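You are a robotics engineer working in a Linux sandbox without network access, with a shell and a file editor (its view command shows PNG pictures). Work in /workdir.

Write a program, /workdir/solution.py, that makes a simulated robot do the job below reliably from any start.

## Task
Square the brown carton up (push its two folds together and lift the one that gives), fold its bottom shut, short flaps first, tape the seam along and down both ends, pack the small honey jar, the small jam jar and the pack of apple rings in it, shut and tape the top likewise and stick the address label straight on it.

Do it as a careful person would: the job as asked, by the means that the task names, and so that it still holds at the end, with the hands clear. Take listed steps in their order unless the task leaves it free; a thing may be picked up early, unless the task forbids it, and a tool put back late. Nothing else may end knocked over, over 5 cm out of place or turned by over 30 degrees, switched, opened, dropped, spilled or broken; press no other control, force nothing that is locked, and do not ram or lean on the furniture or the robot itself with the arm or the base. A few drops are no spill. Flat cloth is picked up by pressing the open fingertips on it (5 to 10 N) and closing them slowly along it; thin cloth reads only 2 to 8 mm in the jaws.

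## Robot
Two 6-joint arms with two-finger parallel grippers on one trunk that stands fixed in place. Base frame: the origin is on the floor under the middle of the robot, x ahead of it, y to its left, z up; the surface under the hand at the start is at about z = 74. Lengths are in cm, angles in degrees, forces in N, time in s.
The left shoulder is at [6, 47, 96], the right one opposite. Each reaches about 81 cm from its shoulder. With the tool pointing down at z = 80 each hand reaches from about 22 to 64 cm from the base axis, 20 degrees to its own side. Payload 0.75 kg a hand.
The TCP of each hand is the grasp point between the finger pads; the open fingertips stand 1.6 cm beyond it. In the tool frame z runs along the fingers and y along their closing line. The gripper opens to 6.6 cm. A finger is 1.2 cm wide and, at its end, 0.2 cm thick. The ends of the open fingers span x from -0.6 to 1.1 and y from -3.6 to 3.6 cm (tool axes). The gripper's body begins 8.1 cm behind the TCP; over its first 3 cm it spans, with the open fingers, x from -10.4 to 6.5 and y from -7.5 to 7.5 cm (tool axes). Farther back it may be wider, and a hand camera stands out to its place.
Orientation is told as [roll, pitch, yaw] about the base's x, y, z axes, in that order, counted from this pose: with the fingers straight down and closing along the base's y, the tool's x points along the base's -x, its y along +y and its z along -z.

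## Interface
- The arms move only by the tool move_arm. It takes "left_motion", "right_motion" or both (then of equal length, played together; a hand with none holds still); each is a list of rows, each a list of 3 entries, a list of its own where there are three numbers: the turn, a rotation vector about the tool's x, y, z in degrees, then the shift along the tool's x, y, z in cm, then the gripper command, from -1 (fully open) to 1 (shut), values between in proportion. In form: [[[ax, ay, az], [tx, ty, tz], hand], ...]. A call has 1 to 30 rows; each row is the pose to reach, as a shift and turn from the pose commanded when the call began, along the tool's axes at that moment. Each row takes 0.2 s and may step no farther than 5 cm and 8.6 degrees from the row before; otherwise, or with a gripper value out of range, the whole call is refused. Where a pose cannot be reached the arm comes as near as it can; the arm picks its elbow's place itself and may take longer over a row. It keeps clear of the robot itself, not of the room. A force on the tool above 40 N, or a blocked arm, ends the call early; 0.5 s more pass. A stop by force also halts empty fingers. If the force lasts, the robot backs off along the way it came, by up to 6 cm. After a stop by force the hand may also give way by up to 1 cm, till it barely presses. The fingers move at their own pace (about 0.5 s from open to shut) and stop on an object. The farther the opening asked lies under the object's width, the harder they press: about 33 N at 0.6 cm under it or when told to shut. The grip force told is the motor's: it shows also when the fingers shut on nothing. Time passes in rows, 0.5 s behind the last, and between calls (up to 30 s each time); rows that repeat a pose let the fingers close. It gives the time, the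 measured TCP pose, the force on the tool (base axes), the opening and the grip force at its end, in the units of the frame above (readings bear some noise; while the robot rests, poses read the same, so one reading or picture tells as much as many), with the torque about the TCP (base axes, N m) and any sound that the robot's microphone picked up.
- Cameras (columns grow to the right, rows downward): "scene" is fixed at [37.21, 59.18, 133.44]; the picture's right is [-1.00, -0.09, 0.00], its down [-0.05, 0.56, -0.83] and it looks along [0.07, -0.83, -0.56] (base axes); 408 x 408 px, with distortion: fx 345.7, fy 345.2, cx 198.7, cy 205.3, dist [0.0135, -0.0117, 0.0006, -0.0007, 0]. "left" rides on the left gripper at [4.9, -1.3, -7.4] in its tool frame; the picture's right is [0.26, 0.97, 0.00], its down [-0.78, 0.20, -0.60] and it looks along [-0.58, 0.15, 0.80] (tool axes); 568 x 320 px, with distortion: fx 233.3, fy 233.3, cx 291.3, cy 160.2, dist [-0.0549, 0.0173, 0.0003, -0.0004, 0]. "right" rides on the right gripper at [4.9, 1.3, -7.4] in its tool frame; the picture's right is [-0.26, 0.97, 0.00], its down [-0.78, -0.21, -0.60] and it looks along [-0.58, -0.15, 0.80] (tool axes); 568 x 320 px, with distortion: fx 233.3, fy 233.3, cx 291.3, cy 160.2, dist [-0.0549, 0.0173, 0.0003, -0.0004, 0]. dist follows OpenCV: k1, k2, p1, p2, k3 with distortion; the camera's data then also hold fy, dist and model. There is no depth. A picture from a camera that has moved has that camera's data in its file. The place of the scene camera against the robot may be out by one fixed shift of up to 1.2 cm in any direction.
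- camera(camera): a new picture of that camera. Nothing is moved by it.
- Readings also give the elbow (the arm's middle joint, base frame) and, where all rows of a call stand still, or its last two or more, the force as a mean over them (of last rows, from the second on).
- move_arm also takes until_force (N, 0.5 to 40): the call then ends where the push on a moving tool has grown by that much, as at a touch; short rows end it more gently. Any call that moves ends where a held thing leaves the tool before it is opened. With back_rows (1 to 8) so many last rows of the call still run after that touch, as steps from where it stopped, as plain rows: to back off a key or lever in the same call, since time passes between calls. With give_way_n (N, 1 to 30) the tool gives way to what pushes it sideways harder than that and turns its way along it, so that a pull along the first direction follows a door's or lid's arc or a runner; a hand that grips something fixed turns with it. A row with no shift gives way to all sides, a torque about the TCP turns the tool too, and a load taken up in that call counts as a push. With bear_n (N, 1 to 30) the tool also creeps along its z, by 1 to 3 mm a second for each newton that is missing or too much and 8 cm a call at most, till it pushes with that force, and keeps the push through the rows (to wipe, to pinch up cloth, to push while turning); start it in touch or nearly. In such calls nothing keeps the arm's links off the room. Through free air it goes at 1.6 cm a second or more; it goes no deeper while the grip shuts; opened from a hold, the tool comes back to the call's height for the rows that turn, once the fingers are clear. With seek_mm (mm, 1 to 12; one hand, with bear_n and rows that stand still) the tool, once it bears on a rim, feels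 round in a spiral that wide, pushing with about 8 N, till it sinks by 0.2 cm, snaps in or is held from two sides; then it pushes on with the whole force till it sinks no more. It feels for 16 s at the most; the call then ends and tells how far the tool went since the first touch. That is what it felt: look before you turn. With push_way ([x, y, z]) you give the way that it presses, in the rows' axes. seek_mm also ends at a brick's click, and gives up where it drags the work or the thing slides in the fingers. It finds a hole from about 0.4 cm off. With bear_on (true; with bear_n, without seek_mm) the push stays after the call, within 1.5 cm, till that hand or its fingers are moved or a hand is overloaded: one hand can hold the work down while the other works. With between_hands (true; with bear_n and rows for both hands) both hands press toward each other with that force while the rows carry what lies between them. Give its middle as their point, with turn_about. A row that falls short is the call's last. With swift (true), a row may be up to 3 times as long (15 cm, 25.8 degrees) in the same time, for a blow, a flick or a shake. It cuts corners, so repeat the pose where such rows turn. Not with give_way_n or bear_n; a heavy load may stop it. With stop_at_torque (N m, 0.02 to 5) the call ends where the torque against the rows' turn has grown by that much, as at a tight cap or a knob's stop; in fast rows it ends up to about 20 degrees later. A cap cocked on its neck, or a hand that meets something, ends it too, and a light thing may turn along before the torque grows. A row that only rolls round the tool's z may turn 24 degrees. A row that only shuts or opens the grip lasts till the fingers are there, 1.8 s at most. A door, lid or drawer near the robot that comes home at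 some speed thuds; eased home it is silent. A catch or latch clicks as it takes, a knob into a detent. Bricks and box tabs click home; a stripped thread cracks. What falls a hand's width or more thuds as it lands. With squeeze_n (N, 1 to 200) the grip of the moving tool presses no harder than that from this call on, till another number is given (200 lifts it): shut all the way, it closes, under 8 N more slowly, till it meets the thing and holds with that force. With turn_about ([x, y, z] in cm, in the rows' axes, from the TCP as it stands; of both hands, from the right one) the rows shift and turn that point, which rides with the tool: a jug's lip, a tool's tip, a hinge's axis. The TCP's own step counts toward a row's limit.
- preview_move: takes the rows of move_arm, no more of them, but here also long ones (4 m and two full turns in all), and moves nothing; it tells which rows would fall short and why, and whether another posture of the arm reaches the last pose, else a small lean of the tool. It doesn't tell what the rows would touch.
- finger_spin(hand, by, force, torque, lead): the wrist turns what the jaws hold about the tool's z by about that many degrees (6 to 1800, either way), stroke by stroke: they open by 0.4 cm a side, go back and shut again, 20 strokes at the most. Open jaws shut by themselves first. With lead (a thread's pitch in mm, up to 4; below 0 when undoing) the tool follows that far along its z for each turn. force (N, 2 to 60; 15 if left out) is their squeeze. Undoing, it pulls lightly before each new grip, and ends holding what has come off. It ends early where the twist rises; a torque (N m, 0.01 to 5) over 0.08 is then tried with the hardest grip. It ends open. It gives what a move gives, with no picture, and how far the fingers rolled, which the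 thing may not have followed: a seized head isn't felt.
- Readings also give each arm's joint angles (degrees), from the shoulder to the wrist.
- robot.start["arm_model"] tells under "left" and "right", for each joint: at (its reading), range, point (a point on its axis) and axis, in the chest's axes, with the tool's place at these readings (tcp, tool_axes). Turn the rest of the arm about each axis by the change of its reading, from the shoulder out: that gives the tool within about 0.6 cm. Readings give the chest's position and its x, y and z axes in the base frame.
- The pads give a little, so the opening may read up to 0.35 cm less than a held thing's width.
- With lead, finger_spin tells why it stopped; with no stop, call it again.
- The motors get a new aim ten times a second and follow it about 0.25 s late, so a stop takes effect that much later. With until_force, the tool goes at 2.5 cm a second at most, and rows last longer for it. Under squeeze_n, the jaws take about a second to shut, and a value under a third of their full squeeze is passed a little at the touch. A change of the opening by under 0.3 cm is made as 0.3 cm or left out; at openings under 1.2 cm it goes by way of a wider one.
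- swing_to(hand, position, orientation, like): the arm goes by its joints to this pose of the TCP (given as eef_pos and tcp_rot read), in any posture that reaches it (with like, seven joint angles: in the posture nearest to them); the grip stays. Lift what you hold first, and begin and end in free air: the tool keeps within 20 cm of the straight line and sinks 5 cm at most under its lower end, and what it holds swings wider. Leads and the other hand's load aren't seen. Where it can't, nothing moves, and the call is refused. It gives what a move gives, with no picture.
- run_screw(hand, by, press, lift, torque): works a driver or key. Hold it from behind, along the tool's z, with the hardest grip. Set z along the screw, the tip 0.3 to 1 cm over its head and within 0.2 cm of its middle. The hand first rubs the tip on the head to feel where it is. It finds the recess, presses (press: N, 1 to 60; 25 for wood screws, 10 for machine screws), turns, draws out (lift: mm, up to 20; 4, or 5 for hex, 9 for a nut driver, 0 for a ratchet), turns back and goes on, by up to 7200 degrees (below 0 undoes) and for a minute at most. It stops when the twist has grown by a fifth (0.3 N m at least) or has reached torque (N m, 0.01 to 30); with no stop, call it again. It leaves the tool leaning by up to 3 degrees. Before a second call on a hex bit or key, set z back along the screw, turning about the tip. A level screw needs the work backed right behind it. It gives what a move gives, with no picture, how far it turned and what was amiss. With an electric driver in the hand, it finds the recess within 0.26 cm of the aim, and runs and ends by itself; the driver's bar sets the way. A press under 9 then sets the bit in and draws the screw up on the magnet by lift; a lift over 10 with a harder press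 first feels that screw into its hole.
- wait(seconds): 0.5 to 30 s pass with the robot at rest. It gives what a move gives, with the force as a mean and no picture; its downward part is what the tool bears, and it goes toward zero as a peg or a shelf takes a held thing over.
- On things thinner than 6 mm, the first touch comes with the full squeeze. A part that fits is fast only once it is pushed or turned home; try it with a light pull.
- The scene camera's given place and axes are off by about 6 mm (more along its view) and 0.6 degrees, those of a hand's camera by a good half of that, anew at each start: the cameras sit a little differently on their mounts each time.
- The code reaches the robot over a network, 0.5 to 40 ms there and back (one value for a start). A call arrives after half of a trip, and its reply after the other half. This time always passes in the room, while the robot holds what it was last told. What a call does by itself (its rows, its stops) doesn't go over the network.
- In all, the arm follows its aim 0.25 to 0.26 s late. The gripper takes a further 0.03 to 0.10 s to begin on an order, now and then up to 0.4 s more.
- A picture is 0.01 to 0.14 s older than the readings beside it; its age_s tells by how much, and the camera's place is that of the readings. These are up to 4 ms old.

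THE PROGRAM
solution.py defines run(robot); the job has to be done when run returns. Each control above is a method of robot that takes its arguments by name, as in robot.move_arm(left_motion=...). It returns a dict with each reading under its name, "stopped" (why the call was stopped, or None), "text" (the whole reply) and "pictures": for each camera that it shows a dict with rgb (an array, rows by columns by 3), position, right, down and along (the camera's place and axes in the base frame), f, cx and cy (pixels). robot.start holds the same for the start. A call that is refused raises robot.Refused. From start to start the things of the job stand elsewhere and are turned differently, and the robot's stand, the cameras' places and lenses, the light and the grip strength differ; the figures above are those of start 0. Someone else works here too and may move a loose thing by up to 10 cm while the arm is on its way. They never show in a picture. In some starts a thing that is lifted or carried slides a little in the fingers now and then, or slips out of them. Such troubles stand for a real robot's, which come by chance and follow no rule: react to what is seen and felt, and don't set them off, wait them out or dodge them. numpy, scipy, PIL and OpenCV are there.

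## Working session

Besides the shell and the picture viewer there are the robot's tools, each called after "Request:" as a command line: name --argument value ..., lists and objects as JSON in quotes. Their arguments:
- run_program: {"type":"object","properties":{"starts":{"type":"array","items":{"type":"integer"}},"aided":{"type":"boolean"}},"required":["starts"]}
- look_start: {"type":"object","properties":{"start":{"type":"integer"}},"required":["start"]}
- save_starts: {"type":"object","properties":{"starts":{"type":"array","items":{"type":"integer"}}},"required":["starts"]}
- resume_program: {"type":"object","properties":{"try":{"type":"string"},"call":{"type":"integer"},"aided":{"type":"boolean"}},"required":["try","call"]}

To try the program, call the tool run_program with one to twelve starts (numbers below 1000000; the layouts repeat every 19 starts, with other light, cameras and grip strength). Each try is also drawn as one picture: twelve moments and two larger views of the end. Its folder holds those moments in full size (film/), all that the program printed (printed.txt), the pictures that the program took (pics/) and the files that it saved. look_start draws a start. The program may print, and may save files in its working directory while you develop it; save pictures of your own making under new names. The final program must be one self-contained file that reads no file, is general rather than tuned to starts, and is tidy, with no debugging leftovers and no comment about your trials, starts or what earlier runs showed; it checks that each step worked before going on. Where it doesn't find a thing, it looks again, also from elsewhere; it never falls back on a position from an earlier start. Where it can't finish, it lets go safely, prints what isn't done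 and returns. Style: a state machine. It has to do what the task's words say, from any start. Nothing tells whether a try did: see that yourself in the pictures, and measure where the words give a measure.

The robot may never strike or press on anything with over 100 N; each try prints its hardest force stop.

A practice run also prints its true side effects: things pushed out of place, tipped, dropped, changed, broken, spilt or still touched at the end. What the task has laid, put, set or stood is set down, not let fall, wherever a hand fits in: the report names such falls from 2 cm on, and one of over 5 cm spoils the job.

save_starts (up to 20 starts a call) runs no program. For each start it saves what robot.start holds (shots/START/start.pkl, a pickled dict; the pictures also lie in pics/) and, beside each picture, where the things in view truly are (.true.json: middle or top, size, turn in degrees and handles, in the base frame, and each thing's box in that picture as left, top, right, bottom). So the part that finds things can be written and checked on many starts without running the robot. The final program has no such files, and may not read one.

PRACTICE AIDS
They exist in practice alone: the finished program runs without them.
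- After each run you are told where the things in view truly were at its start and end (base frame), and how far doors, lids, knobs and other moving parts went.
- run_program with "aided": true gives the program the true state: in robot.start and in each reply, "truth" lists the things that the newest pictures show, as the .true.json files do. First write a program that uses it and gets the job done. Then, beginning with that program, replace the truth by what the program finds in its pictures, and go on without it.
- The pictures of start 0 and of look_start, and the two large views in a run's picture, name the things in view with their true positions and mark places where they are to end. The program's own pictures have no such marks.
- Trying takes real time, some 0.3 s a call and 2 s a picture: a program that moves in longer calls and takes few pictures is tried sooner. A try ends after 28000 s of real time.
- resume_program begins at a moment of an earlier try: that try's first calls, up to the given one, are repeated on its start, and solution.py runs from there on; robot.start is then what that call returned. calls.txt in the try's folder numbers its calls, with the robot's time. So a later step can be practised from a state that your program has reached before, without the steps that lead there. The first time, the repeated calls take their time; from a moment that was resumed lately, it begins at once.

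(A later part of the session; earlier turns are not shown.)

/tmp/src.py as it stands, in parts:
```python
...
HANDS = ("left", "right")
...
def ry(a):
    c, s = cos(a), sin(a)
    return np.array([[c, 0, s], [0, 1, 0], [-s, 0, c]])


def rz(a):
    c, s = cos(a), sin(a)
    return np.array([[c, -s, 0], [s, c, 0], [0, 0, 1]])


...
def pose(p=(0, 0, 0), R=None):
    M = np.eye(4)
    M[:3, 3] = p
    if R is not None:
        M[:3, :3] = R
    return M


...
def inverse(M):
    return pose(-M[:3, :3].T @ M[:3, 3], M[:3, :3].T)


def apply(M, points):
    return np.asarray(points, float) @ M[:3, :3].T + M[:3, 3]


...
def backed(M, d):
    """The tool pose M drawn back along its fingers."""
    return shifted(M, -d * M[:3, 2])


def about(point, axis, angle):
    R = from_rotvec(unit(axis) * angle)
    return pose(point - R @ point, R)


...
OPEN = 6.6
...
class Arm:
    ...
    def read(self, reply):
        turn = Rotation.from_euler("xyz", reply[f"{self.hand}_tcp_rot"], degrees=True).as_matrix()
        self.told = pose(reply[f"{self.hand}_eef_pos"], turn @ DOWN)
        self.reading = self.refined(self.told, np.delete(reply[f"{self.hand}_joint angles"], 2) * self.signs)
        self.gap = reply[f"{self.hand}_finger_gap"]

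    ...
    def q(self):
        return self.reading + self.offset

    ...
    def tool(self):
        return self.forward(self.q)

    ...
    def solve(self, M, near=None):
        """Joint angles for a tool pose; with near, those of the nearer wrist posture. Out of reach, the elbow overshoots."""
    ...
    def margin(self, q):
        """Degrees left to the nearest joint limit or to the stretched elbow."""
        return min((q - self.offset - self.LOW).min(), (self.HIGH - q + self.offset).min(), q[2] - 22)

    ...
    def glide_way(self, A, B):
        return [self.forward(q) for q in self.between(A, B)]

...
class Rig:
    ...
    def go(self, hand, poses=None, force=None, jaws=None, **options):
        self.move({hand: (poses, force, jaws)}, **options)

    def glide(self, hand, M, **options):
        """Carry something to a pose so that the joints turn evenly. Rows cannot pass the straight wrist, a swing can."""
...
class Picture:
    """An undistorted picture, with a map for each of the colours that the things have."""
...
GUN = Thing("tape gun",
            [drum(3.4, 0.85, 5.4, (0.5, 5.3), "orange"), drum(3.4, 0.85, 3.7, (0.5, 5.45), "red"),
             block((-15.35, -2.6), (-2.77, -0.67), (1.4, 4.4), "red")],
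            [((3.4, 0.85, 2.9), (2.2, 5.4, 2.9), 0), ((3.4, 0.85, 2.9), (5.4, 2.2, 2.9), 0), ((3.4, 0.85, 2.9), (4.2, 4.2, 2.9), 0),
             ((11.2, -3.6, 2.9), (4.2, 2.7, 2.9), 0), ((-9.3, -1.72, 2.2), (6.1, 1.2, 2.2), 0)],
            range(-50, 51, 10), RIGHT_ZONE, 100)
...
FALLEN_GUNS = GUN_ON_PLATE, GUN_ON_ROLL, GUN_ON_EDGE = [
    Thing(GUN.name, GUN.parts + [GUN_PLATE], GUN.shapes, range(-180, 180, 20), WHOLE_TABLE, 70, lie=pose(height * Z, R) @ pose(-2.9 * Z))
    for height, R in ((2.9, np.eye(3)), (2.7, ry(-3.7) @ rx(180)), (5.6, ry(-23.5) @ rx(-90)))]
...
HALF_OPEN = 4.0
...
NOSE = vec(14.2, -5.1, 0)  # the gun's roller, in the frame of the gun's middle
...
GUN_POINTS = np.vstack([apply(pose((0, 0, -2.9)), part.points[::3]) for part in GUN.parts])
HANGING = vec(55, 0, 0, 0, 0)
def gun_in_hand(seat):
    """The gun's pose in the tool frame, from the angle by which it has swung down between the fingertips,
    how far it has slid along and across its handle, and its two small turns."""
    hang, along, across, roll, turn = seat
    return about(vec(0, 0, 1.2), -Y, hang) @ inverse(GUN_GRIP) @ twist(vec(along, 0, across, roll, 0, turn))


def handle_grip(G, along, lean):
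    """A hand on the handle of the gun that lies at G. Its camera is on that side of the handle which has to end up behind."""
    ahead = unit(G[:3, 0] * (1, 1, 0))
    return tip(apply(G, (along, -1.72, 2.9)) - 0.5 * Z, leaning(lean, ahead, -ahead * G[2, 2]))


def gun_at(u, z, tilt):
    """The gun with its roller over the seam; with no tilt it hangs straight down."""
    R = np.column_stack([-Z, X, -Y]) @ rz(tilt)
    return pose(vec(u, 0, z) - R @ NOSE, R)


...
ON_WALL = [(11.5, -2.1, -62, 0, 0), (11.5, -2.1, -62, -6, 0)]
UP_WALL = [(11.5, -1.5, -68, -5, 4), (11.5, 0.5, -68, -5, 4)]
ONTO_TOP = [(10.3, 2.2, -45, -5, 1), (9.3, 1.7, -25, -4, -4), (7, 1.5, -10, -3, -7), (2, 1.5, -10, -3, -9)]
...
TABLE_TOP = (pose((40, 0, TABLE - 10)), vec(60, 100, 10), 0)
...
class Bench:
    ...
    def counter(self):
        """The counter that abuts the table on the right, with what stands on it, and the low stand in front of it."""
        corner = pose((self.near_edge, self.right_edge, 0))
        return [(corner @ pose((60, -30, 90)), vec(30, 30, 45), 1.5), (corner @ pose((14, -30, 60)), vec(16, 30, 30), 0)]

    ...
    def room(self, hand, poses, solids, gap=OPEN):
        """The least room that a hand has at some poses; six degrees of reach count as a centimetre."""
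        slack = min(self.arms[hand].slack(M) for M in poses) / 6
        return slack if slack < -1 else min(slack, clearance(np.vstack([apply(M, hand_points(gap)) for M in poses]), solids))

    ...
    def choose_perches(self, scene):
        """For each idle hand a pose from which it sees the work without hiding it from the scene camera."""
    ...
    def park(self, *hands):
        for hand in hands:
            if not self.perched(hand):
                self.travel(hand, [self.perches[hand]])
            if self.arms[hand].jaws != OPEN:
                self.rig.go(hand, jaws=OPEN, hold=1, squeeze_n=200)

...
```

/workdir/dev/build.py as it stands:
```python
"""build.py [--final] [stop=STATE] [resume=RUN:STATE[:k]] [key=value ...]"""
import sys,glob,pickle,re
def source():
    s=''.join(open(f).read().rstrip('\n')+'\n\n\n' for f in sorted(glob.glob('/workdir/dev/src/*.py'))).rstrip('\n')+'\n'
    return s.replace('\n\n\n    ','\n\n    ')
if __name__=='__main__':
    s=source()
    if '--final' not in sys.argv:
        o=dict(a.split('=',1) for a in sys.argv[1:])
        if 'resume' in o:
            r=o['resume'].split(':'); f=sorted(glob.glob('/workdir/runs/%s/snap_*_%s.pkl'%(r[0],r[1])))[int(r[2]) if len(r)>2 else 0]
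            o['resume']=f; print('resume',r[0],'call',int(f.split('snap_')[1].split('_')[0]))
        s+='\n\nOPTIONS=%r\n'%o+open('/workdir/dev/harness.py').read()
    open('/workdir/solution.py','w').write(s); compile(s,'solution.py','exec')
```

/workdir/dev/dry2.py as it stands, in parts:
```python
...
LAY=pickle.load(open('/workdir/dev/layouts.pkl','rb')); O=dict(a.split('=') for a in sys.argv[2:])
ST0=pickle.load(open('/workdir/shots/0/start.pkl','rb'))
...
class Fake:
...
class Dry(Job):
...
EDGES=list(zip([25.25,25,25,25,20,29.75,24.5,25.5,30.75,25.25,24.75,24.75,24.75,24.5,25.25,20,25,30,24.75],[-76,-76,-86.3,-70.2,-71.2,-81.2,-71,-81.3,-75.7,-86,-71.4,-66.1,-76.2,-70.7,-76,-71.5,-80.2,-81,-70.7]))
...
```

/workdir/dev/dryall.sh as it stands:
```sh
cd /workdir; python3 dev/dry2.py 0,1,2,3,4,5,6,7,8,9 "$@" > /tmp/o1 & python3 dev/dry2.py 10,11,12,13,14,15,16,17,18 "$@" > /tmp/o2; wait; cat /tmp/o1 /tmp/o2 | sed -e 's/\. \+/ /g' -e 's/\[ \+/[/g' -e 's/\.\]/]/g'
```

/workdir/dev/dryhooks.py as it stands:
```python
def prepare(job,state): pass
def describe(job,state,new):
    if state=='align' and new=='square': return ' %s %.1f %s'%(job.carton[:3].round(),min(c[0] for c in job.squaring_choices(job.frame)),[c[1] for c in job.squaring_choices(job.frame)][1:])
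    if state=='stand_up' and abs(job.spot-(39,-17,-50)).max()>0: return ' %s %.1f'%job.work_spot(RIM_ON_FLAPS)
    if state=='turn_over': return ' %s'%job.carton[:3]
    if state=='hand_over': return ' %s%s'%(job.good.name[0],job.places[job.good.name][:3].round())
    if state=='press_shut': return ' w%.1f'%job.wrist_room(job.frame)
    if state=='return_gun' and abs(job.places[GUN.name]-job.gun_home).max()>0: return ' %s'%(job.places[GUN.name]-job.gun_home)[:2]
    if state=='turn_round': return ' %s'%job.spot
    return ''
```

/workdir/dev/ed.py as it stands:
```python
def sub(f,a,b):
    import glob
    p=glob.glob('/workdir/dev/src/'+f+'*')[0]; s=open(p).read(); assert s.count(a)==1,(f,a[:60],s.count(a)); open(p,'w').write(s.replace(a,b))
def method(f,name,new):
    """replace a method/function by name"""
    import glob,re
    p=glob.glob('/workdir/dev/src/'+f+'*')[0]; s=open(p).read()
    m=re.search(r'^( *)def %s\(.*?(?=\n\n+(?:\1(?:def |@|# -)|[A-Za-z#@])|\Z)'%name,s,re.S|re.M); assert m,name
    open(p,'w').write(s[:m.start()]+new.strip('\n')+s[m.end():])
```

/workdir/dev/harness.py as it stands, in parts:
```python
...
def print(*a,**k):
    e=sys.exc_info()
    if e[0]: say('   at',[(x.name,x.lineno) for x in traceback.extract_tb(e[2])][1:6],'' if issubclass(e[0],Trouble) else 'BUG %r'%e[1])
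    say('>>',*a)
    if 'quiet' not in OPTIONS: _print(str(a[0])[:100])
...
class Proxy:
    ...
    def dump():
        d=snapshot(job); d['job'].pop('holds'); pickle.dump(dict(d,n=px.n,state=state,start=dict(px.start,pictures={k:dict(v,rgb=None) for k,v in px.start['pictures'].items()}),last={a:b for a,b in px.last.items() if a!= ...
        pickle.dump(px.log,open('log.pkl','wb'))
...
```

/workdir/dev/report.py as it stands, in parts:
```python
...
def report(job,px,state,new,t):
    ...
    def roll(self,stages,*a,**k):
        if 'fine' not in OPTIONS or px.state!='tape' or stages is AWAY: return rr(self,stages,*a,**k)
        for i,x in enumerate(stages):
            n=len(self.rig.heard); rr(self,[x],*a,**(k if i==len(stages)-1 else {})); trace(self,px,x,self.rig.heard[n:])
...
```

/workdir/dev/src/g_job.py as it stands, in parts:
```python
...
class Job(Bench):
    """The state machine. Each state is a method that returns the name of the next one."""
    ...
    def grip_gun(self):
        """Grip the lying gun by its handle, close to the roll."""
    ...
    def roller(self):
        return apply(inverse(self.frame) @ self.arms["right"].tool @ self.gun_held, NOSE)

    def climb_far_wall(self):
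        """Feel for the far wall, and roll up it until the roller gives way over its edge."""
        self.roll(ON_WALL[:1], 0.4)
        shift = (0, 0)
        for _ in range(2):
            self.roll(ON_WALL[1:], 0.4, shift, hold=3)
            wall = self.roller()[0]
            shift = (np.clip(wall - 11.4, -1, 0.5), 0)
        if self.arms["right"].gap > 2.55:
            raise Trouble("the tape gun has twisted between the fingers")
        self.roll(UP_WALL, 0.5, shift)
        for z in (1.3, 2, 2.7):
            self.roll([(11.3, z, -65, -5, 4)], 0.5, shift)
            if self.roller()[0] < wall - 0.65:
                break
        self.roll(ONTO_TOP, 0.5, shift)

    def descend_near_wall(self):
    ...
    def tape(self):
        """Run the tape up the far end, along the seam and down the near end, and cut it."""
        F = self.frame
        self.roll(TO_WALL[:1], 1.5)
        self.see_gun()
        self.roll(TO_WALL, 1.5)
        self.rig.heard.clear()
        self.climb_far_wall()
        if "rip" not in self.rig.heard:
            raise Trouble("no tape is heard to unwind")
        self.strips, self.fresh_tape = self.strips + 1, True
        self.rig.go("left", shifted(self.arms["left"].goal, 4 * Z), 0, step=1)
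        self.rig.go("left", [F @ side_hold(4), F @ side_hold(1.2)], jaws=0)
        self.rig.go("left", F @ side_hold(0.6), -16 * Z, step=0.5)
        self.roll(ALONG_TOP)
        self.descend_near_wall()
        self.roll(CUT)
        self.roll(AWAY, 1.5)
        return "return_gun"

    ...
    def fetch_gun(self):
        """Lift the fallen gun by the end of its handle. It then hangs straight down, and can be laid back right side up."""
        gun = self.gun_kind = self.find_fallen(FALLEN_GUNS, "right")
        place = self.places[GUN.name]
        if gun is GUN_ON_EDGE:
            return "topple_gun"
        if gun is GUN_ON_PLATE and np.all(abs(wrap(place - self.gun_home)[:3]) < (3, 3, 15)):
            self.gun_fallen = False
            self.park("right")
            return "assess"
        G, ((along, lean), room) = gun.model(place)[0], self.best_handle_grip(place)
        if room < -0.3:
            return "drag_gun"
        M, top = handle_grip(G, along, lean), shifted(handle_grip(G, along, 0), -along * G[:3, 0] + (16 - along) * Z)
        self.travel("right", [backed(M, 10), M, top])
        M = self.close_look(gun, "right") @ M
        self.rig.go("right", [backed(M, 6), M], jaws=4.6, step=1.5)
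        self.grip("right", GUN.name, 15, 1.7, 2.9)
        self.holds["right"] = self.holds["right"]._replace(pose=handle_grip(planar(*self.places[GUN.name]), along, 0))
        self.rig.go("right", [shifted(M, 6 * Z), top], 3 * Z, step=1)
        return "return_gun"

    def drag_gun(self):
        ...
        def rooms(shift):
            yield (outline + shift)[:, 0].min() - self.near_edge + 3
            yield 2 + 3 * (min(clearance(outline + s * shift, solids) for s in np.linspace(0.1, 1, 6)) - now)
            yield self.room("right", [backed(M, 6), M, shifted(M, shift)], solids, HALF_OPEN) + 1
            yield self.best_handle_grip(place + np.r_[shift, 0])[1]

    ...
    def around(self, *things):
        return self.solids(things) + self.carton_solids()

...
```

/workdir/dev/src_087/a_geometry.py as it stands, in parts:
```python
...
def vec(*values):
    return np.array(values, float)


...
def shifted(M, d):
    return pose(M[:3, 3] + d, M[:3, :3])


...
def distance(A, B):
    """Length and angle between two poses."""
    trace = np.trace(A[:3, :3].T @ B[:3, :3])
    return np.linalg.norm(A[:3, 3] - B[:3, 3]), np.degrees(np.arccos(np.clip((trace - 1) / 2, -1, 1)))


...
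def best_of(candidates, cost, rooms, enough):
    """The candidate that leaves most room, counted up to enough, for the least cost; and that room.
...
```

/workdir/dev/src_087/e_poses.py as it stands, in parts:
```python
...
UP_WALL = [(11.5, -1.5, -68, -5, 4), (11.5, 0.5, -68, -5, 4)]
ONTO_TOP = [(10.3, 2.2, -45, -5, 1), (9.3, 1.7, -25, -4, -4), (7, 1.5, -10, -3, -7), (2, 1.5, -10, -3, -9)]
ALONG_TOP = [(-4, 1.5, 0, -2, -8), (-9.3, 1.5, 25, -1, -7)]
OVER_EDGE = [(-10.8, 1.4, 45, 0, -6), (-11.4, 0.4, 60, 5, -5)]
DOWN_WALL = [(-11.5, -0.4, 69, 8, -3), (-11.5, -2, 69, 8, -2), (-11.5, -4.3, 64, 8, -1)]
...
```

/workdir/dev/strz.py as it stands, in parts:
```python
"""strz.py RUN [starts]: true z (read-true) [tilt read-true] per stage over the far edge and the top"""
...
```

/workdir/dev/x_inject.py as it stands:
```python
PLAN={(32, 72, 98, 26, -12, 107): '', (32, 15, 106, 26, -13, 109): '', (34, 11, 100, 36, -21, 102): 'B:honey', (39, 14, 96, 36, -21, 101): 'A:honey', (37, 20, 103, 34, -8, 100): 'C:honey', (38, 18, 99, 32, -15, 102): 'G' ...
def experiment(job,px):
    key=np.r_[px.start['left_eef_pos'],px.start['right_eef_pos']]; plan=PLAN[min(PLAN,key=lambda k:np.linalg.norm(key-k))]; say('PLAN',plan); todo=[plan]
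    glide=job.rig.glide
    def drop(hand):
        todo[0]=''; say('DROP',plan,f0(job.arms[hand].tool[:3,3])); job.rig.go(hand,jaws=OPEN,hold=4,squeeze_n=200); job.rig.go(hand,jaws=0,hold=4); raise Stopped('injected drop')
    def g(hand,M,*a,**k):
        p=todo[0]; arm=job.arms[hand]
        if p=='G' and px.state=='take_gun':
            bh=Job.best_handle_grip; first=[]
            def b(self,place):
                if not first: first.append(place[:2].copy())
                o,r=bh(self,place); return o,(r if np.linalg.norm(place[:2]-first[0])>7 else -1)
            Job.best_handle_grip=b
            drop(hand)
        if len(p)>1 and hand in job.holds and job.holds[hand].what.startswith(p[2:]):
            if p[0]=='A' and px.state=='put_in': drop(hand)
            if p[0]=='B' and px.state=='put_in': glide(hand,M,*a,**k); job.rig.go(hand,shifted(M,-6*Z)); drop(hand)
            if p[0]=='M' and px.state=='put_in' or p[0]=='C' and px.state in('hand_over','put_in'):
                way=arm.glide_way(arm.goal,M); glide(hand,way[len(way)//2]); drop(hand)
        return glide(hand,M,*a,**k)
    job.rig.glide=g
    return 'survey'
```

```bash
cd /workdir && grep -n "def best_of" -A22 dev/src/a_geometry.py && python3 - <<'E'
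exec(open('/workdir/dev/ed.py').read())
sub('g','''        M, top = handle_grip(G, along, lean), shifted(handle_grip(G, along, 0), -along * G[:3, 0] + (16 - along) * Z)
''','''        M, above = handle_grip(G, along, lean), shifted(handle_grip(G, along, 0), -along * G[:3, 0] + (16 - along) * Z)
        top, _ = best_of([shifted(above, share * vec(*(self.gun_home - place)[:2], 0)) for share in np.linspace(0, 1, 9)],
                         lambda top: distance(top, above)[0] / 20, lambda top: [self.room("right", [top], self.around(GUN), 2.3)], 2)
''')
E
(timeout 550 python3 dev/dryfar.py 1 62 80 30 > /tmp/o1 &  timeout 550 python3 dev/dryfar.py 2 28 66 60 > /tmp/o2; wait; cat /tmp/o1 /tmp/o2) | sed -e 's/\. \+/ /g' -e 's/\[ \+/[/g' -e 's/\.\]/]/g' | grep -E "@|FAIL|LOOP|ok"
```

```text
132:def best_of(candidates, cost, rooms, enough):
133-    """The candidate that leaves most room, counted up to enough, for the least cost; and that room.
134-
135-    rooms(candidate) yields the room that is left in each respect.
136-    """
137-    best, best_room, best_value = None, -99.0, -np.inf
138-    for candidate in sorted(candidates, key=cost):
139-        room, price = enough, cost(candidate)
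140-        if room - price <= best_value:
141-            break
142-        for value in rooms(candidate):
143-            room = min(room, value)
144-            if room - price <= best_value:
145-                break
146-        else:
147-            best, best_room, best_value = candidate, room, room - price
148-    return best, best_room
11 L14 [78 -35 112] drag_gun['q5r 3.8@2071'] drag->[62 -47] 1s
20 L5 [76 -26 93] drag_gun['jumpr 11.5@2071', 'q5r 2.7@2071'] drag->[60 -38] 1s
21 L13 [63 -43 -103] fetch_gun['roomr -0.1@2042'] 0s
ok 30
20 L18 [61 -26 -161] fetch_gun['easr -5.9@2045'] return_gun['easr -5.9@2008'] 1s
ok 60
```

```bash
cd /workdir && python3 - <<'E'
exec(open('/workdir/dev/ed.py').read())
sub('g','''            yield self.room("right", [backed(M, 6), M, shifted(M, shift)], solids, HALF_OPEN) + 1
''','''            yield self.room("right", [shifted(M, s * shift) for s in np.linspace(0, 1, 6)], solids, HALF_OPEN) + 1
''')
E
(timeout 550 python3 dev/dryfar.py 1 62 80 30 > /tmp/o1 &  timeout 550 python3 dev/dryfar.py 3 64 80 60 > /tmp/o2; wait; cat /tmp/o1 /tmp/o2) | sed -e 's/\. \+/ /g' -e 's/\[ \+/[/g' -e 's/\.\]/]/g' | grep -E "@|FAIL|LOOP|ok"; python3 dev/strz.py 085 | cut -c1-210; cat dev/report.py | sed -n 1,80p
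```

```text
11 L14 [78 -35 112] drag_gun['q5r 5.4@2071'] drag->[62 -51] 1s
20 L5 [76 -26 93] drag_gun['q5r 6.3@2071'] drag->[60 -50] 1s
21 L13 [63 -43 -103] fetch_gun['roomr -0.1@2042'] 0s
ok 30
4 L3 [76 -17 -78] drag_gun['jumpr 9.9@2071', 'q5r 2.9@2071'] drag->[64 -33] 1s
15 L0 [73 -19 23] fetch_gun['easr -6.0@2045'] return_gun['easr -5.9@2008'] 1s
27 L10 [71 -22 23] fetch_gun['easr -4.4@2040'] 0s
33 L2 [66 -21 -36] fetch_gun['roomr -1.0@2042'] 0s
48 L17 [76 -66 -103] drag_gun['q5r 7.7@2071'] drag->[64 -46] 1s
52 L4 [75 -22 -97] drag_gun['q5r 7.3@2071'] drag->[63 -42] 1s
ok 60
  17 ############## 11.4,-0.5(+0.7,-2)|10.6,0.8(+0.6,-2)|9.3,1.6(+0.1,-2)|8.4,1.4(-0.3,+0)|5.7,1.3(-0.4,+1)|0.8,1.3(-0.4,+0)|-5.2,1.3(-0.4,+1)|-10.0,1.2(-0.2,+0)
  29 ############## 10.8,0.8(+0.0,-1)|10.4,1.6(+0.0,-1)|9.4,2.2(+0.0,-2)|8.6,1.3(+0.0,-1)|6.4,1.3(-0.1,-1)|1.6,1.3(-0.1,-1)|-4.4,1.2(+0.0,-1)|-9.0,1.3(-0.1,-1)
 303 ############## 11.5,-0.3(+0.6,-2)|10.6,1.0(+0.5,-1)|9.5,1.6(+0.5,-2)|9.1,1.3(+0.1,-1)|6.1,1.2(-0.2,+0)|1.1,1.2(-0.2,+0)|-4.6,1.3(-0.3,+1)|-9.2,1.3(-0.3,+0)
 303 ############## 11.5,-0.8(+1.0,-3)|10.6,0.9(+0.6,-2)|9.5,1.5(+0.2,-2)|9.1,1.3(-0.1,-2)|5.8,1.3(-0.4,+1)|0.9,1.3(-0.4,+1)|-4.6,1.3(-0.4,+2)|-9.3,1.3(-0.4,+0)
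 304 ############## 11.0,0.6(+0.3,-2)|10.5,1.0(+0.3,-1)|9.5,1.9(+0.1,-1)|8.9,1.3(+0.0,-1)|6.3,1.3(-0.2,+0)|1.5,1.3(-0.2,+0)|-4.1,1.2(-0.2,-1)|-9.4,1.3(-0.3,+0)
 304 ############## 11.3,0.1(+0.5,-2)|10.7,0.8(+0.4,-1)|9.3,1.8(+0.0,-1)|8.8,1.4(-0.1,-1)|6.1,1.3(-0.3,+0)|1.5,1.3(-0.3,+0)|-4.2,1.2(-0.2,-1)|-9.4,1.3(-0.3,+0)
 307 ############## 11.1,0.6(+0.2,-1)|10.4,1.3(+0.3,-1)|9.6,2.0(+0.0,-1)|8.8,1.3(-0.2,-1)|6.2,1.3(-0.4,+0)|1.5,1.2(-0.3,-1)|-3.9,1.3(-0.5,+0)|-9.3,1.3(-0.6,-1)
 307 ############## 11.0,0.6(+0.3,-2)|10.8,0.9(+0.3,-2)|9.5,1.9(+0.1,-2)|8.7,1.3(-0.1,-1)|6.2,1.3(-0.4,+0)|1.3,1.2(-0.4,-1)|-4.3,1.3(-0.6,+0)|-9.5,1.3(-0.6,-1)
 309 ############## 11.1,0.4(+0.3,-2)|10.8,0.8(+0.3,-2)|9.5,1.9(+0.2,-1)|8.8,1.3(+0.0,-2)|6.4,1.2(-0.1,-1)|1.6,1.3(-0.3,-1)|-4.1,1.2(-0.2,-1)|-9.2,1.3(-0.3,+0)
 309 ############## 10.8,0.6(+0.4,-3)|10.7,0.7(+0.4,-2)|9.5,1.5(+0.3,-2)|8.7,1.3(+0.0,-2)|6.2,1.3(-0.3,+0)|1.6,1.3(-0.3,-1)|-4.4,1.3(-0.4,+0)|-9.6,1.3(-0.4,+0)
 310 ############## 11.5,-0.4(+0.9,-3)|10.7,0.8(+0.6,-2)|9.4,1.7(+0.2,-2)|8.8,1.3(-0.2,-2)|5.9,1.3(-0.5,+0)|1.1,1.3(-0.6,+0)|-4.4,1.3(-0.6,+0)|-9.8,1.3(-0.6,+0)
 310 ############## 11.5,-1.3(+1.4,-5)|11.5,-0.2(+1.2,-4)|10.6,0.8(+1.1,-4)|9.6,1.3(+0.4,-3)|9.2,1.2(+0.0,-2)|5.7,1.3(-0.6,+0)|1.0,1.3(-0.6,+0)|-4.4,1.3(-0.7,+0)|-10.1,1.3(-0.7,+0)
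 311 ############## 10.8,0.9(-0.1,+0)|10.5,1.6(+0.0,-1)|9.1,2.4(-0.5,+0)|8.3,1.4(-0.4,+0)|6.2,1.2(-0.3,-1)|1.2,1.3(-0.4,+0)|-4.6,1.3(-0.4,+0)|-9.6,1.3(-0.3,+0)
 311 ############## 10.8,0.8(-0.1,-1)|10.3,1.5(-0.1,-1)|9.2,2.1(-0.1,-1)|8.4,1.2(-0.2,-1)|6.4,1.3(-0.4,-1)|1.1,1.3(-0.4,+0)|-4.2,1.3(-0.4,+0)|-9.4,1.3(-0.4,+0)
 312 ############## 11.0,0.7(-0.1,+0)|10.5,1.4(+0.0,+0)|9.5,1.8(+0.1,-1)|8.5,1.4(-0.3,+0)|6.0,1.3(-0.3,+0)|1.3,1.2(-0.3,+0)|-4.5,1.2(-0.2,+1)|-9.5,1.3(-0.2,+1)
 313 ############## 10.8,0.7(+0.0,-1)|10.4,1.4(+0.0,-1)|9.2,2.1(-0.3,+0)|8.5,1.4(-0.4,+0)|6.1,1.3(-0.5,+0)|1.3,1.3(-0.5,+0)|-4.3,1.3(-0.5,+1)|-9.7,1.3(-0.4,+1)
 313 ############## 10.8,0.7(+0.0,+0)|10.4,1.2(+0.2,+0)|9.0,2.2(-0.2,+0)|8.3,1.3(-0.2,+0)|6.1,1.2(-0.3,+0)|1.1,1.2(-0.3,+0)|-4.6,1.3(-0.4,+0)|-10.0,1.3(-0.4,+0)
 314 ############## 10.9,0.6(+0.2,-1)|10.4,1.6(-0.1,+0)|9.3,2.1(+0.0,-1)|8.6,1.3(-0.2,-1)|6.2,1.2(-0.3,-1)|1.3,1.2(-0.3,-1)|-4.2,1.3(-0.4,-1)|-9.6,1.3(-0.4,+0)
 314 ############## 11.3,0.4(+0.3,-1)|10.7,0.8(+0.4,-1)|9.5,1.4(+0.5,-2)|8.7,1.4(+0.1,+0)|6.1,1.3(+0.0,+0)|1.0,1.3(-0.1,+0)|-4.7,1.3(+0.0,+1)|-9.1,1.3(-0.1,-1)
 316 ############## 11.0,0.5(+0.3,-2)|10.4,1.0(+0.3,-1)|9.4,1.8(+0.2,-2)|8.6,1.4(-0.2,-1)|6.2,1.3(-0.2,+0)|1.3,1.3(-0.2,+0)|-4.2,1.3(-0.2,+1)|-9.3,1.3(-0.2,+0)
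 316 ############## 11.4,0.1(+0.4,-2)|10.7,0.9(+0.2,-1)|9.3,1.6(+0.2,-2)|8.8,1.3(+0.1,-1)|6.0,1.2(-0.1,+0)|1.2,1.2(-0.1,+0)|-4.5,1.3(-0.1,+0)|-9.2,1.3(-0.1,-1)
TRUE={'tape gun':'red tape gun','honey jar':'small honey jar','jam jar':'small jam jar','pack of apple rings':'pack of apple rings','board':'farm goods board','label feeder':'address label'}
def tb(tr): return L.box_truth(type('T',(),dict(truth=list(tr.values()) if isinstance(tr,dict) else tr)))
def f1(v): return '('+' '.join('%.1f'%x for x in v)+')'
def f0(v): return '('+' '.join('%.0f'%x for x in v)+')'
def true_box(job,tr):
    """true carton in my frame: B, corner, flaps dict"""
    tr=list(tr.values()) if isinstance(tr,dict) else tr
    B,th=tb(tr)
    if B is None: return None,th,{}
    return job.dev_T@B,th,{t['name'][13:-5]:t['now'] for t in tr if t['name'].endswith('flap')}
def true_standing(job,tr,yaw):
    B,th,fl=true_box(job,tr)
    if B is None: return None
    up=B[2,1]>0; u=B[:3,0]*np.sign(cos(heading(B[:3,0])-yaw)); w=np.cross(Z,u); side='top' if up else 'bottom'
    names=[{(2,1):'back',(2,-1):'front',(0,1):'right',(0,-1):'left'}[(int(abs(d@B[:3,:3]).argmax()),int(np.sign((d@B[:3,:3])[abs(d@B[:3,:3]).argmax()])))] for d in(w,u,-w,-u)]
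    return np.r_[B[:2,3],heading(u),B[2,3]+4.8,th if up else 180-th,[fl.get(n+' '+side,np.nan) for n in names]],np.degrees(np.arccos(min(abs(B[2,1]),1)))
def restore(job,snap):
    vars(job).update(snap['job']); vars(job.eyes).update(snap['eyes'])
    if 'visits' in snap: job.visits.update(snap['visits']); job.good=next((t for t in GOODS if t.name==snap['good']),None); job.holds={h:Hold(*v[:3]) for h,v in snap['holds'].items()}
    else: job.carton=job.before=job.flat if job.box is None else job.box
    for h,a in job.arms.items(): vars(a).update(snap['arms'][h])
def box_line(job,tr):
    if job.lying:
        B,th,_=true_box(job,tr)
        if B is None: return ''
        c=B[:3,3]-B[:3,0]*(7*cos(th)-7); t=vec(c[0],c[1],heading(B[:3,0]),th); e=job.carton-t
        return ' true%s%s'%(f1(t),' ERR%s'%f1(e) if np.any(abs(e)>(.5,.5,1.5,3)) else '')
    t=true_standing(job,tr,job.carton[2])
    if t is None: return ''
    t,tilt=t; e=job.carton-t
    return ' true%s%s%s%s'%(f1(t[:3]),f0(t[4:]),' TILT%.0f'%tilt if tilt>3 else '',' ERR%s%s'%(f1(e[:4]),f0(e[4:])) if np.any(abs(e)>(.5,.5,1.5,.6,3,12,12,12,12)) else '')
def thing_err(job,n,t):
    p=job.places[n]; return vec(*(p[:2]-apply(job.dev_T,t['centre'])[:2]),0 if 'jar' in n else wrap(p[2]-t['yaw']-heading(job.dev_T[:,0]),180))
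def report(job,px,state,new,t):
    s='%d %.0fm %s>%s'%(px.n,t/60,state,new)
    if px.seen and job.carton is not None:
        if state=='survey':
            B,_=tb(px.seen); job.dev_T=planar(*job.carton[:3])@inverse(planar(B[0,3],B[1,3],heading(B[:3,0]))); s+=' off%s'%f1(job.carton[:3]-(B[0,3],B[1,3],heading(B[:3,0])))
        if state=='take_stock':
            for n in job.places:
                if TRUE[n] in px.seen:
                    e=thing_err(job,n,px.seen[TRUE[n]])
                    if abs(e*(1,1,.2)).max()>.5: s+=' ERR %s%s'%(n.split()[0],f1(e))
        if state=='check_label' and 'address label' in px.fresh:
            t=px.fresh['address label']; s+=' label%s yaw%.1f'%(f1(apply(inverse(job.frame@LABEL_SPOT)@job.dev_T,t['centre'])),wrap(t['yaw']+heading(job.dev_T[:,0])-job.carton[2]+90,180))
    if state=='assess' and job.lost: s+=' LOST '+','.join(n.split()[0] for n in job.lost)
    if state=='tape': s+=' '+px.heard; px.heard=''
    if state in('check_tape','check_label') and job.pictures:
        cv2.imwrite('tape_%d.png'%px.n,np.hstack([unrolled(p,job.frame,9) for p in job.pictures]))
        if state=='check_tape': s+=' '+f0(100*job.tape_seen())
    say(s+''.join(px.notes)); px.notes.clear()
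def hook_job(job,px):
    """prints the error of each carton measurement"""
    px.notes=[]; f=type(job).find_carton
    def g(self,*a,**k):
        try: return f(self,*a,**k)
        finally:
            if px.seen and hasattr(job,'dev_T'):
                try: px.notes.append(box_line(job,px.fresh))
                except Exception as e: px.notes.append(repr(e))
    type(job).find_carton=g
    rr=type(job).roll
    def roll(self,stages,*a,**k):
        if 'fine' not in OPTIONS or px.state!='tape' or stages is AWAY: return rr(self,stages,*a,**k)
        for i,x in enumerate(stages):
            n=len(self.rig.heard); rr(self,[x],*a,**(k if i==len(stages)-1 else {})); trace(self,px,x,self.rig.heard[n:])
    type(job).roll=roll
    ff=type(job).fit_carton
    def h(self,guess):
        r=ff(self,guess)
        if sys._getframe(1).f_code.co_name=='confirm_carton':
            fo,op=r[2].sum(0); d=(r[0]-self.carton)[:4]
            if fo<.65*op or op<60 or abs(d/(1,1,4,6)).max()>.7: px.notes.append(' cf%d/%d%s'%(fo,op,f1(d)))
        return r
    type(job).fit_carton=h
def unrolled(p,F,k=12):
    s,w=np.meshgrid(np.arange(-20,20,1/k),np.arange(8,-8,-1/k)); u=np.clip(s,-10.35,10.35); z=.35-(abs(s)-abs(u))
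    px,seen=p.project(apply(F,np.stack([u,w,z],-1))); im=p.sample(p.rgb,px)[...,::-1]*seen[...,None]
    eye=apply(inverse(F),p.pose[:3,3]); im[(s>10.35)&(eye[0]<12)|(s<-10.35)&(eye[0]>-12)]=0
    im=np.clip(255*(im/255)**.8,0,255).astype('uint8')
```

```bash
cd /workdir && cp -r dev/src dev/src_088a && python3 - <<'E'
exec(open('/workdir/dev/ed.py').read())
sub('e','''ONTO_TOP = [(10.3, 2.2, -45, -5, 1), (9.3, 1.7, -25, -4, -4), (7, 1.5, -10, -3, -7), (2, 1.5, -10, -3, -9)]
ALONG_TOP = [(-4, 1.5, 0, -2, -8), (-9.3, 1.5, 25, -1, -7)]
''','''ONTO_TOP = [(10.3, 2.2, -45, -5, 1), (9.7, 1.3, -27, -3, -6)]
ALONG_TOP = [(7, 1.3, -10, -3, -7), (2, 1.3, -10, -3, -9), (-4, 1.3, 0, -2, -8), (-9.3, 1.4, 25, -1, -7)]
''')
sub('g','''        """Feel for the far wall, and roll up it until the roller gives way over its edge."""''',
'''        """Feel for the far wall, roll up it until the roller gives way over its edge, and feel for the top. Returns how both lie shifted."""''')
sub('g','''        self.roll(ONTO_TOP, 0.5, shift)
''','''        self.roll(ONTO_TOP[:1], 0.5, shift)
        for _ in range(2):
            self.roll(ONTO_TOP[1:], 0.5, shift, hold=2)
            shift = (shift[0], np.clip(self.roller()[2] - 1.1, -1.4, 0))
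        return shift
''')
sub('g','''        self.climb_far_wall()
        if "rip"''','''        shift = self.climb_far_wall()
        self.roll(ALONG_TOP[:2], 0.5, shift)
        if "rip"''')
sub('g','''        self.roll(ALONG_TOP)
''','''        self.roll(ALONG_TOP[2:], 0.5, (0, shift[1] / 2))
''')
E
sed -n 80,120p dev/report.py; ls runs/087_start413 | head -20; head -c 600 runs/087_start413/pics/*000*left.json 2>/dev/null; ls runs/087_start413/pics | head -5; head -5 runs/087_start413/calls.txt
```

```text
    im=np.clip(255*(im/255)**.8,0,255).astype('uint8')
    for c in range(10):
        for sg in(1,-1): x=int((sg*(10.35+c)+20)*k); im[:(14 if c%5==0 else 6),x]=255
    im[8*k,::8]=255
    return im
def gun_err(job,px):
    t=px.seen['red tape gun']; M=job.arms['right'].tool; G=M@job.gun_held
    return 'centre%s handle%s'%(f1(apply(inverse(G)@job.dev_T,t['centre'])),f1(apply(inverse(G)@job.dev_T,t['handles'][0])))

def trace(job,px,x,heard):
    try:
        F=job.frame; tr={t['name']:t for t in px.camera(camera='scene')['truth']}
        if 'red tape gun' not in tr: tr.update({t['name']:t for t in px.camera(camera='right')['truth']})
        G=inverse(F)@job.arms['right'].tool@job.gun_held; t=heading((np.column_stack([-Z,X,-Y]).T@G[:3,:3])[:,0])
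        s='     g%s is%s t%.0f F%s gap%.2f'%(f1(x),f1(apply(G,NOSE)),t,f0(F[:3,:3].T@px.last['right_force']),job.arms['right'].gap)
        c=true_standing(job,tr,job.carton[2])
        if c is not None and 'red tape gun' in tr:
            c,tilt=c; T=inverse(planar(*c[:4]))@job.dev_T; g=tr['red tape gun']; o,h=apply(T,g['centre']),apply(T,g['handles'][0])
            d=unit(o-h); n=unit(-Y+d*d[1]); e=np.cross(n,d); a=np.degrees(np.arctan2(1.7,9.44)); gx,gy=d*cos(a)-e*sin(a),e*cos(a)+d*sin(a)
            s+=' TRUE%s t%.0f box%s%s'%(f1(o+gx*NOSE[0]+gy*NOSE[1]),np.degrees(np.arctan2(gx[0],-gx[2])),f1(np.r_[apply(inverse(F),c[[0,1,3]]),c[2]-job.carton[2]]),' TILT%.1f'%tilt if tilt>1 else '')
        say(s,''.join(w[0] for w in heard))
    except Exception as e: say('     trace',repr(e))
calib.pkl
calls.txt
film
film.png
pics
printed.txt
solution.py
{"position": [34.23, 13.79, 103.77], "right": [-0.2567, 0.9665, 0.0126], "down": [0.7816, 0.1999, 0.5909], "along": [0.5685, 0.1616, -0.8067], "f": 233.3, "cx": 291.3, "cy": 160.2, "fy": 233.3, "dist": [-0.0549, 0.0173, 0.0003, -0.0004, 0], "model": "radial", "age_s": 0.035}000_left.json
000_left.png
000_right.json
000_right.png
000_scene.json
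1 0.0 s camera
2 2.2 s swing_to
3 3.5 s swing_to
4 4.8 s swing_to
5 4.8 s camera
```

```bash
cd /workdir && python3 - <<'E'
import json,glob
plan={413:'old',415:'old',311:'C:jam',309:'A:jam',310:'C:honey',429:'',423:'far',426:'far',416:'far',401:'far',404:'far',407:'far'}
P={}
for s,p in plan.items():
    d=sorted(glob.glob('/workdir/runs/08[367]_start%d'%s))[-1]
    P[tuple(json.load(open(d+'/pics/000_left.json'))['position']+json.load(open(d+'/pics/000_right.json'))['position'])]=p
inj=open('/workdir/dev/x_inject.py').read()
body=inj[inj.index('    glide=job.rig.glide'):inj.index("    return 'survey'")]
open('/workdir/dev/x_088.py','w').write('PLAN=%r\n'%P+'''
def far_pose(s,rng):
    arm=s.arms['right']
    for _ in range(3000):
        nose=vec(rng.uniform(67,75),rng.uniform(-56,-38),rng.uniform(79,84))
        M=pose(nose,rz(rng.uniform(-70,70))@ry(-rng.uniform(10,50))@rz(rng.uniform(-180,180)))@gun_at(0,0,0)@inverse(gun_in_hand(HANGING))
        G=M@gun_in_hand(HANGING); q=arm.solve(M)
        if arm.margin(q)>10 and q[4]>20 and G[2,1]*np.sign((G@inverse(M))[0,0]*0+1)<9 and apply(G,GUN_POINTS)[:,2].min()>77 and apply(G,GUN_POINTS)[:,0].max()<75 and s.room('right',[M],s.counter()+[TABLE_TOP],2.3)>3 and 25<np.degrees(np.arccos(-M[2,2]))<80 and M[2,0]<-0.3: return M
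def drops(job,px):
    s=job; rng=np.random.default_rng(int(px.start['left_eef_pos'][0]*100)); t0=time.time()
    def step(st):
        px.state=st; new=s.step(st); report(job,px,st,new,time.time()-t0); pickle.dump(px.log,open('log.pkl','wb')); return new
    def gun():
        t=px.seen['red tape gun']; return '%s yaw %.0f tilt %.0f'%(f1(apply(job.dev_T,t['centre'])),t['yaw'],t.get('tilt',0))
    ff=type(s).find_fallen
    def g(self,*a):
        k=ff(self,*a); say('   found',FALLEN_GUNS.index(k),f1(s.places[GUN.name]),'true',gun(),'home',f1(s.gun_home[:3])); return k
    type(s).find_fallen=g
    step('survey'); step('take_stock')
    for k in range(4):
        px.state='drop'
        try:
            M=s.grip_gun(); ahead=M[:3,0]; top=shifted(M,25*Z+6*ahead)
            s.rig.go("right",[shifted(M,13*Z+4*ahead),top],3*Z,step=1)
            s.rig.go("right",about(top[:3,3],np.cross(Z,ahead),-25)@top); s.rig.go("right",hold=6,squeeze_n=200)
            N=far_pose(s,rng); s.rig.glide('right',shifted(N,5*Z-3*X)); s.rig.go('right',N)
        except Trouble as e: say('drop trouble',e)
        say('DROP',f0(s.arms['right'].tool[:3,3]))
        s.rig.go('right',jaws=OPEN,hold=4,squeeze_n=200); s.rig.go('right',jaws=0,hold=4)
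        state='recover'; s.visits.clear()
        for i in range(14):
            state=step(state)
            if state not in('recover','assess','fetch_gun','topple_gun','drag_gun','return_gun','take_stock') or state=='assess' and not s.gun_fallen: break
        say('RESULT',k,'OK' if not s.gun_fallen else 'FAIL',gun()); _print(k,'OK' if not s.gun_fallen else 'FAIL')
        if s.gun_fallen or time.time()-t0>2800: break
def experiment(job,px):
    key=np.r_[px.start['pictures']['left']['position'],px.start['pictures']['right']['position']]; plan=PLAN[min(PLAN,key=lambda k:np.linalg.norm(key-k))]; say('PLAN',plan); todo=[plan]
    if plan=='far': return drops(job,px)
    if plan=='old':
        new=Job.climb_far_wall; NEW=list(ONTO_TOP),list(ALONG_TOP)
        def climb(self):
            if self.visits['tape']>1:
                ONTO_TOP[:],ALONG_TOP[:]=NEW; return new(self)
            self.roll(ON_WALL[:1],0.4); shift=(0,0)
            for _ in range(2):
                self.roll(ON_WALL[1:],0.4,shift,hold=3); wall=self.roller()[0]; shift=(np.clip(wall-11.4,-1,0.5),0)
            self.roll(UP_WALL,0.5,shift)
            for z in (1.3,2,2.7):
                self.roll([(11.3,z,-65,-5,4)],0.5,shift)
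                if self.roller()[0]<wall-0.65: break
            self.roll([(10.3,2.2,-45,-5,1),(9.3,1.7,-25,-4,-4)],0.5,shift)
            ALONG_TOP[:]=[(7,1.5,-10,-3,-7),(2,1.5,-10,-3,-9),(-4,1.5,0,-2,-8),(-9.3,1.5,25,-1,-7)]
            return shift
        Job.climb_far_wall=climb
        return 'survey'
'''+body+"    return 'survey'\n")
E
cat > /tmp/t.py <<'E'
src=open('/workdir/dev/dry2.py').read().split("for st in (range(19)")[0]; import sys; sys.argv=['x','0']; exec(src); exec(open('/workdir/dev/x_088.py').read())
rng=np.random.default_rng(0)
for st in (5,8,17,2)*2:
    f=Fake(); job=f.job=Dry(f); f.state='park'; job.choose_perches(Picture('scene',ST0['pictures']['scene'])); job.park(*HANDS); s=job
    job.near_edge,job.right_edge=EDGES[st]; job.carton=np.r_[LAY[st]['flat'],2]
    job.places={k:np.array(v) for k,v in LAY[st]['places'].items()}; job.gun_home=job.places[GUN.name]; job.eyes.take=lambda eye:None
    M=s.grip_gun(); ahead=M[:3,0]; top=shifted(M,25*Z+6*ahead)
    s.rig.go("right",[shifted(M,13*Z+4*ahead),top],3*Z,step=1)
    s.rig.go("right",about(top[:3,3],np.cross(Z,ahead),-25)@top); print('x',s.arms['right'].goal[:3,0].round(2),end=' ')
    N=far_pose(s,rng); way=s.arms['right'].glide_way(s.arms['right'].goal,shifted(N,5*Z-3*X))
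    print(st,N[:3,3].round(),N[:3,0].round(2),N[:3,2].round(2),apply(N@gun_in_hand(HANGING),NOSE).round(),'low',min(apply(W@gun_in_hand(HANGING),GUN_POINTS)[:,2].min() for W in way).round())
E
python3 /tmp/t.py
```

```text
x [0.91 0.03 0.42] 5 [ 64. -57.  94.] [-0.53  0.73 -0.43] [ 0.77  0.21 -0.6 ] [ 72. -43.  82.] low 85.0
x [0.9  0.14 0.42] 8 [ 54. -32.  94.] [ 0.61  0.5  -0.61] [ 0.27 -0.86 -0.43] [ 68. -41.  83.] low 83.0
x [0.9  0.12 0.42] 17 [ 63. -60.  99.] [-0.56  0.54 -0.63] [ 0.69 -0.11 -0.71] [ 70. -53.  81.] low 89.0
x [0.89 0.16 0.42] 2 [ 57. -36.  96.] [ 0.49  0.74 -0.46] [ 0.34 -0.65 -0.68] [ 71. -39.  81.] low 85.0
x [0.91 0.03 0.42] 5 [ 63. -48. 100.] [-0.37 -0.24 -0.9 ] [ 0.68  0.59 -0.44] [ 68. -38.  83.] low 91.0
x [0.9  0.14 0.42] 8 [ 62. -39.  96.] [ 0.5   0.79 -0.35] [ 0.22 -0.5  -0.84] [ 73. -39.  80.] low 87.0
x [0.9  0.12 0.42] 17 [ 63. -60.  94.] [-0.35  0.29 -0.89] [ 0.94  0.1  -0.33] [ 74. -52.  80.] low 85.0
x [0.89 0.16 0.42] 2 [ 63. -39.  95.] [-0.01  0.39 -0.92] [ 0.53 -0.78 -0.33] [ 75. -45.  81.] low 83.0
```

```bash
cd /workdir && bash dev/dryall.sh | cut -c1-150 | grep -E "FAIL|@" | head -20; python3 dev/build.py quiet=1 fine=2 minutes=100 stop=take_label exp=dev/x_088.py
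```

```text
4 clear_gun [roomr -1.1@1686] | align [42 -20 -48] 1.6 [20, 8] | stand_up [39 -16 -50] 2.0 | press_shut w9.1 | turn_over [36 -22 -135] | turn_round [3
8 clear_gun [roomr -1.1@1686] | align [45 -20 -90] 1.2 [20, 4] | press_shut w13.0 | return_gun [easr -5.5@2013] | turn_over [39 -21 -125] | turn_round
10 clear_gun [easr -10.8@1687, roomr -1.1@1684] | align [51 -17 -72] 1.9 [20, 4] | press_shut w8.3 | turn_over [39 -17 -140] | turn_round [39 -17 -50]
11 clear_gun [roomr -1.2@1686] | align [46 -11 -90] 1.8 [20, 8] | stand_up [39 -16 -46] 2.0 | press_shut w5.4 | turn_over [38 -16 -125] | turn_round [
13 clear_gun [roomr -1.2@1684] | align [50 -18 -72] 1.9 [20, 4] | press_shut w7.6 | turn_over [39 -17 -125] | turn_round [39 -17 -50] | hand_over h[32
16 clear_gun [roomr -1.2@1684] | align [42 -28 -48] 0.9 [25, 4] | stand_up [38 -20 -46] 2.0 | press_shut w15.5 | turn_over [41 -22 -135] | turn_round 
```

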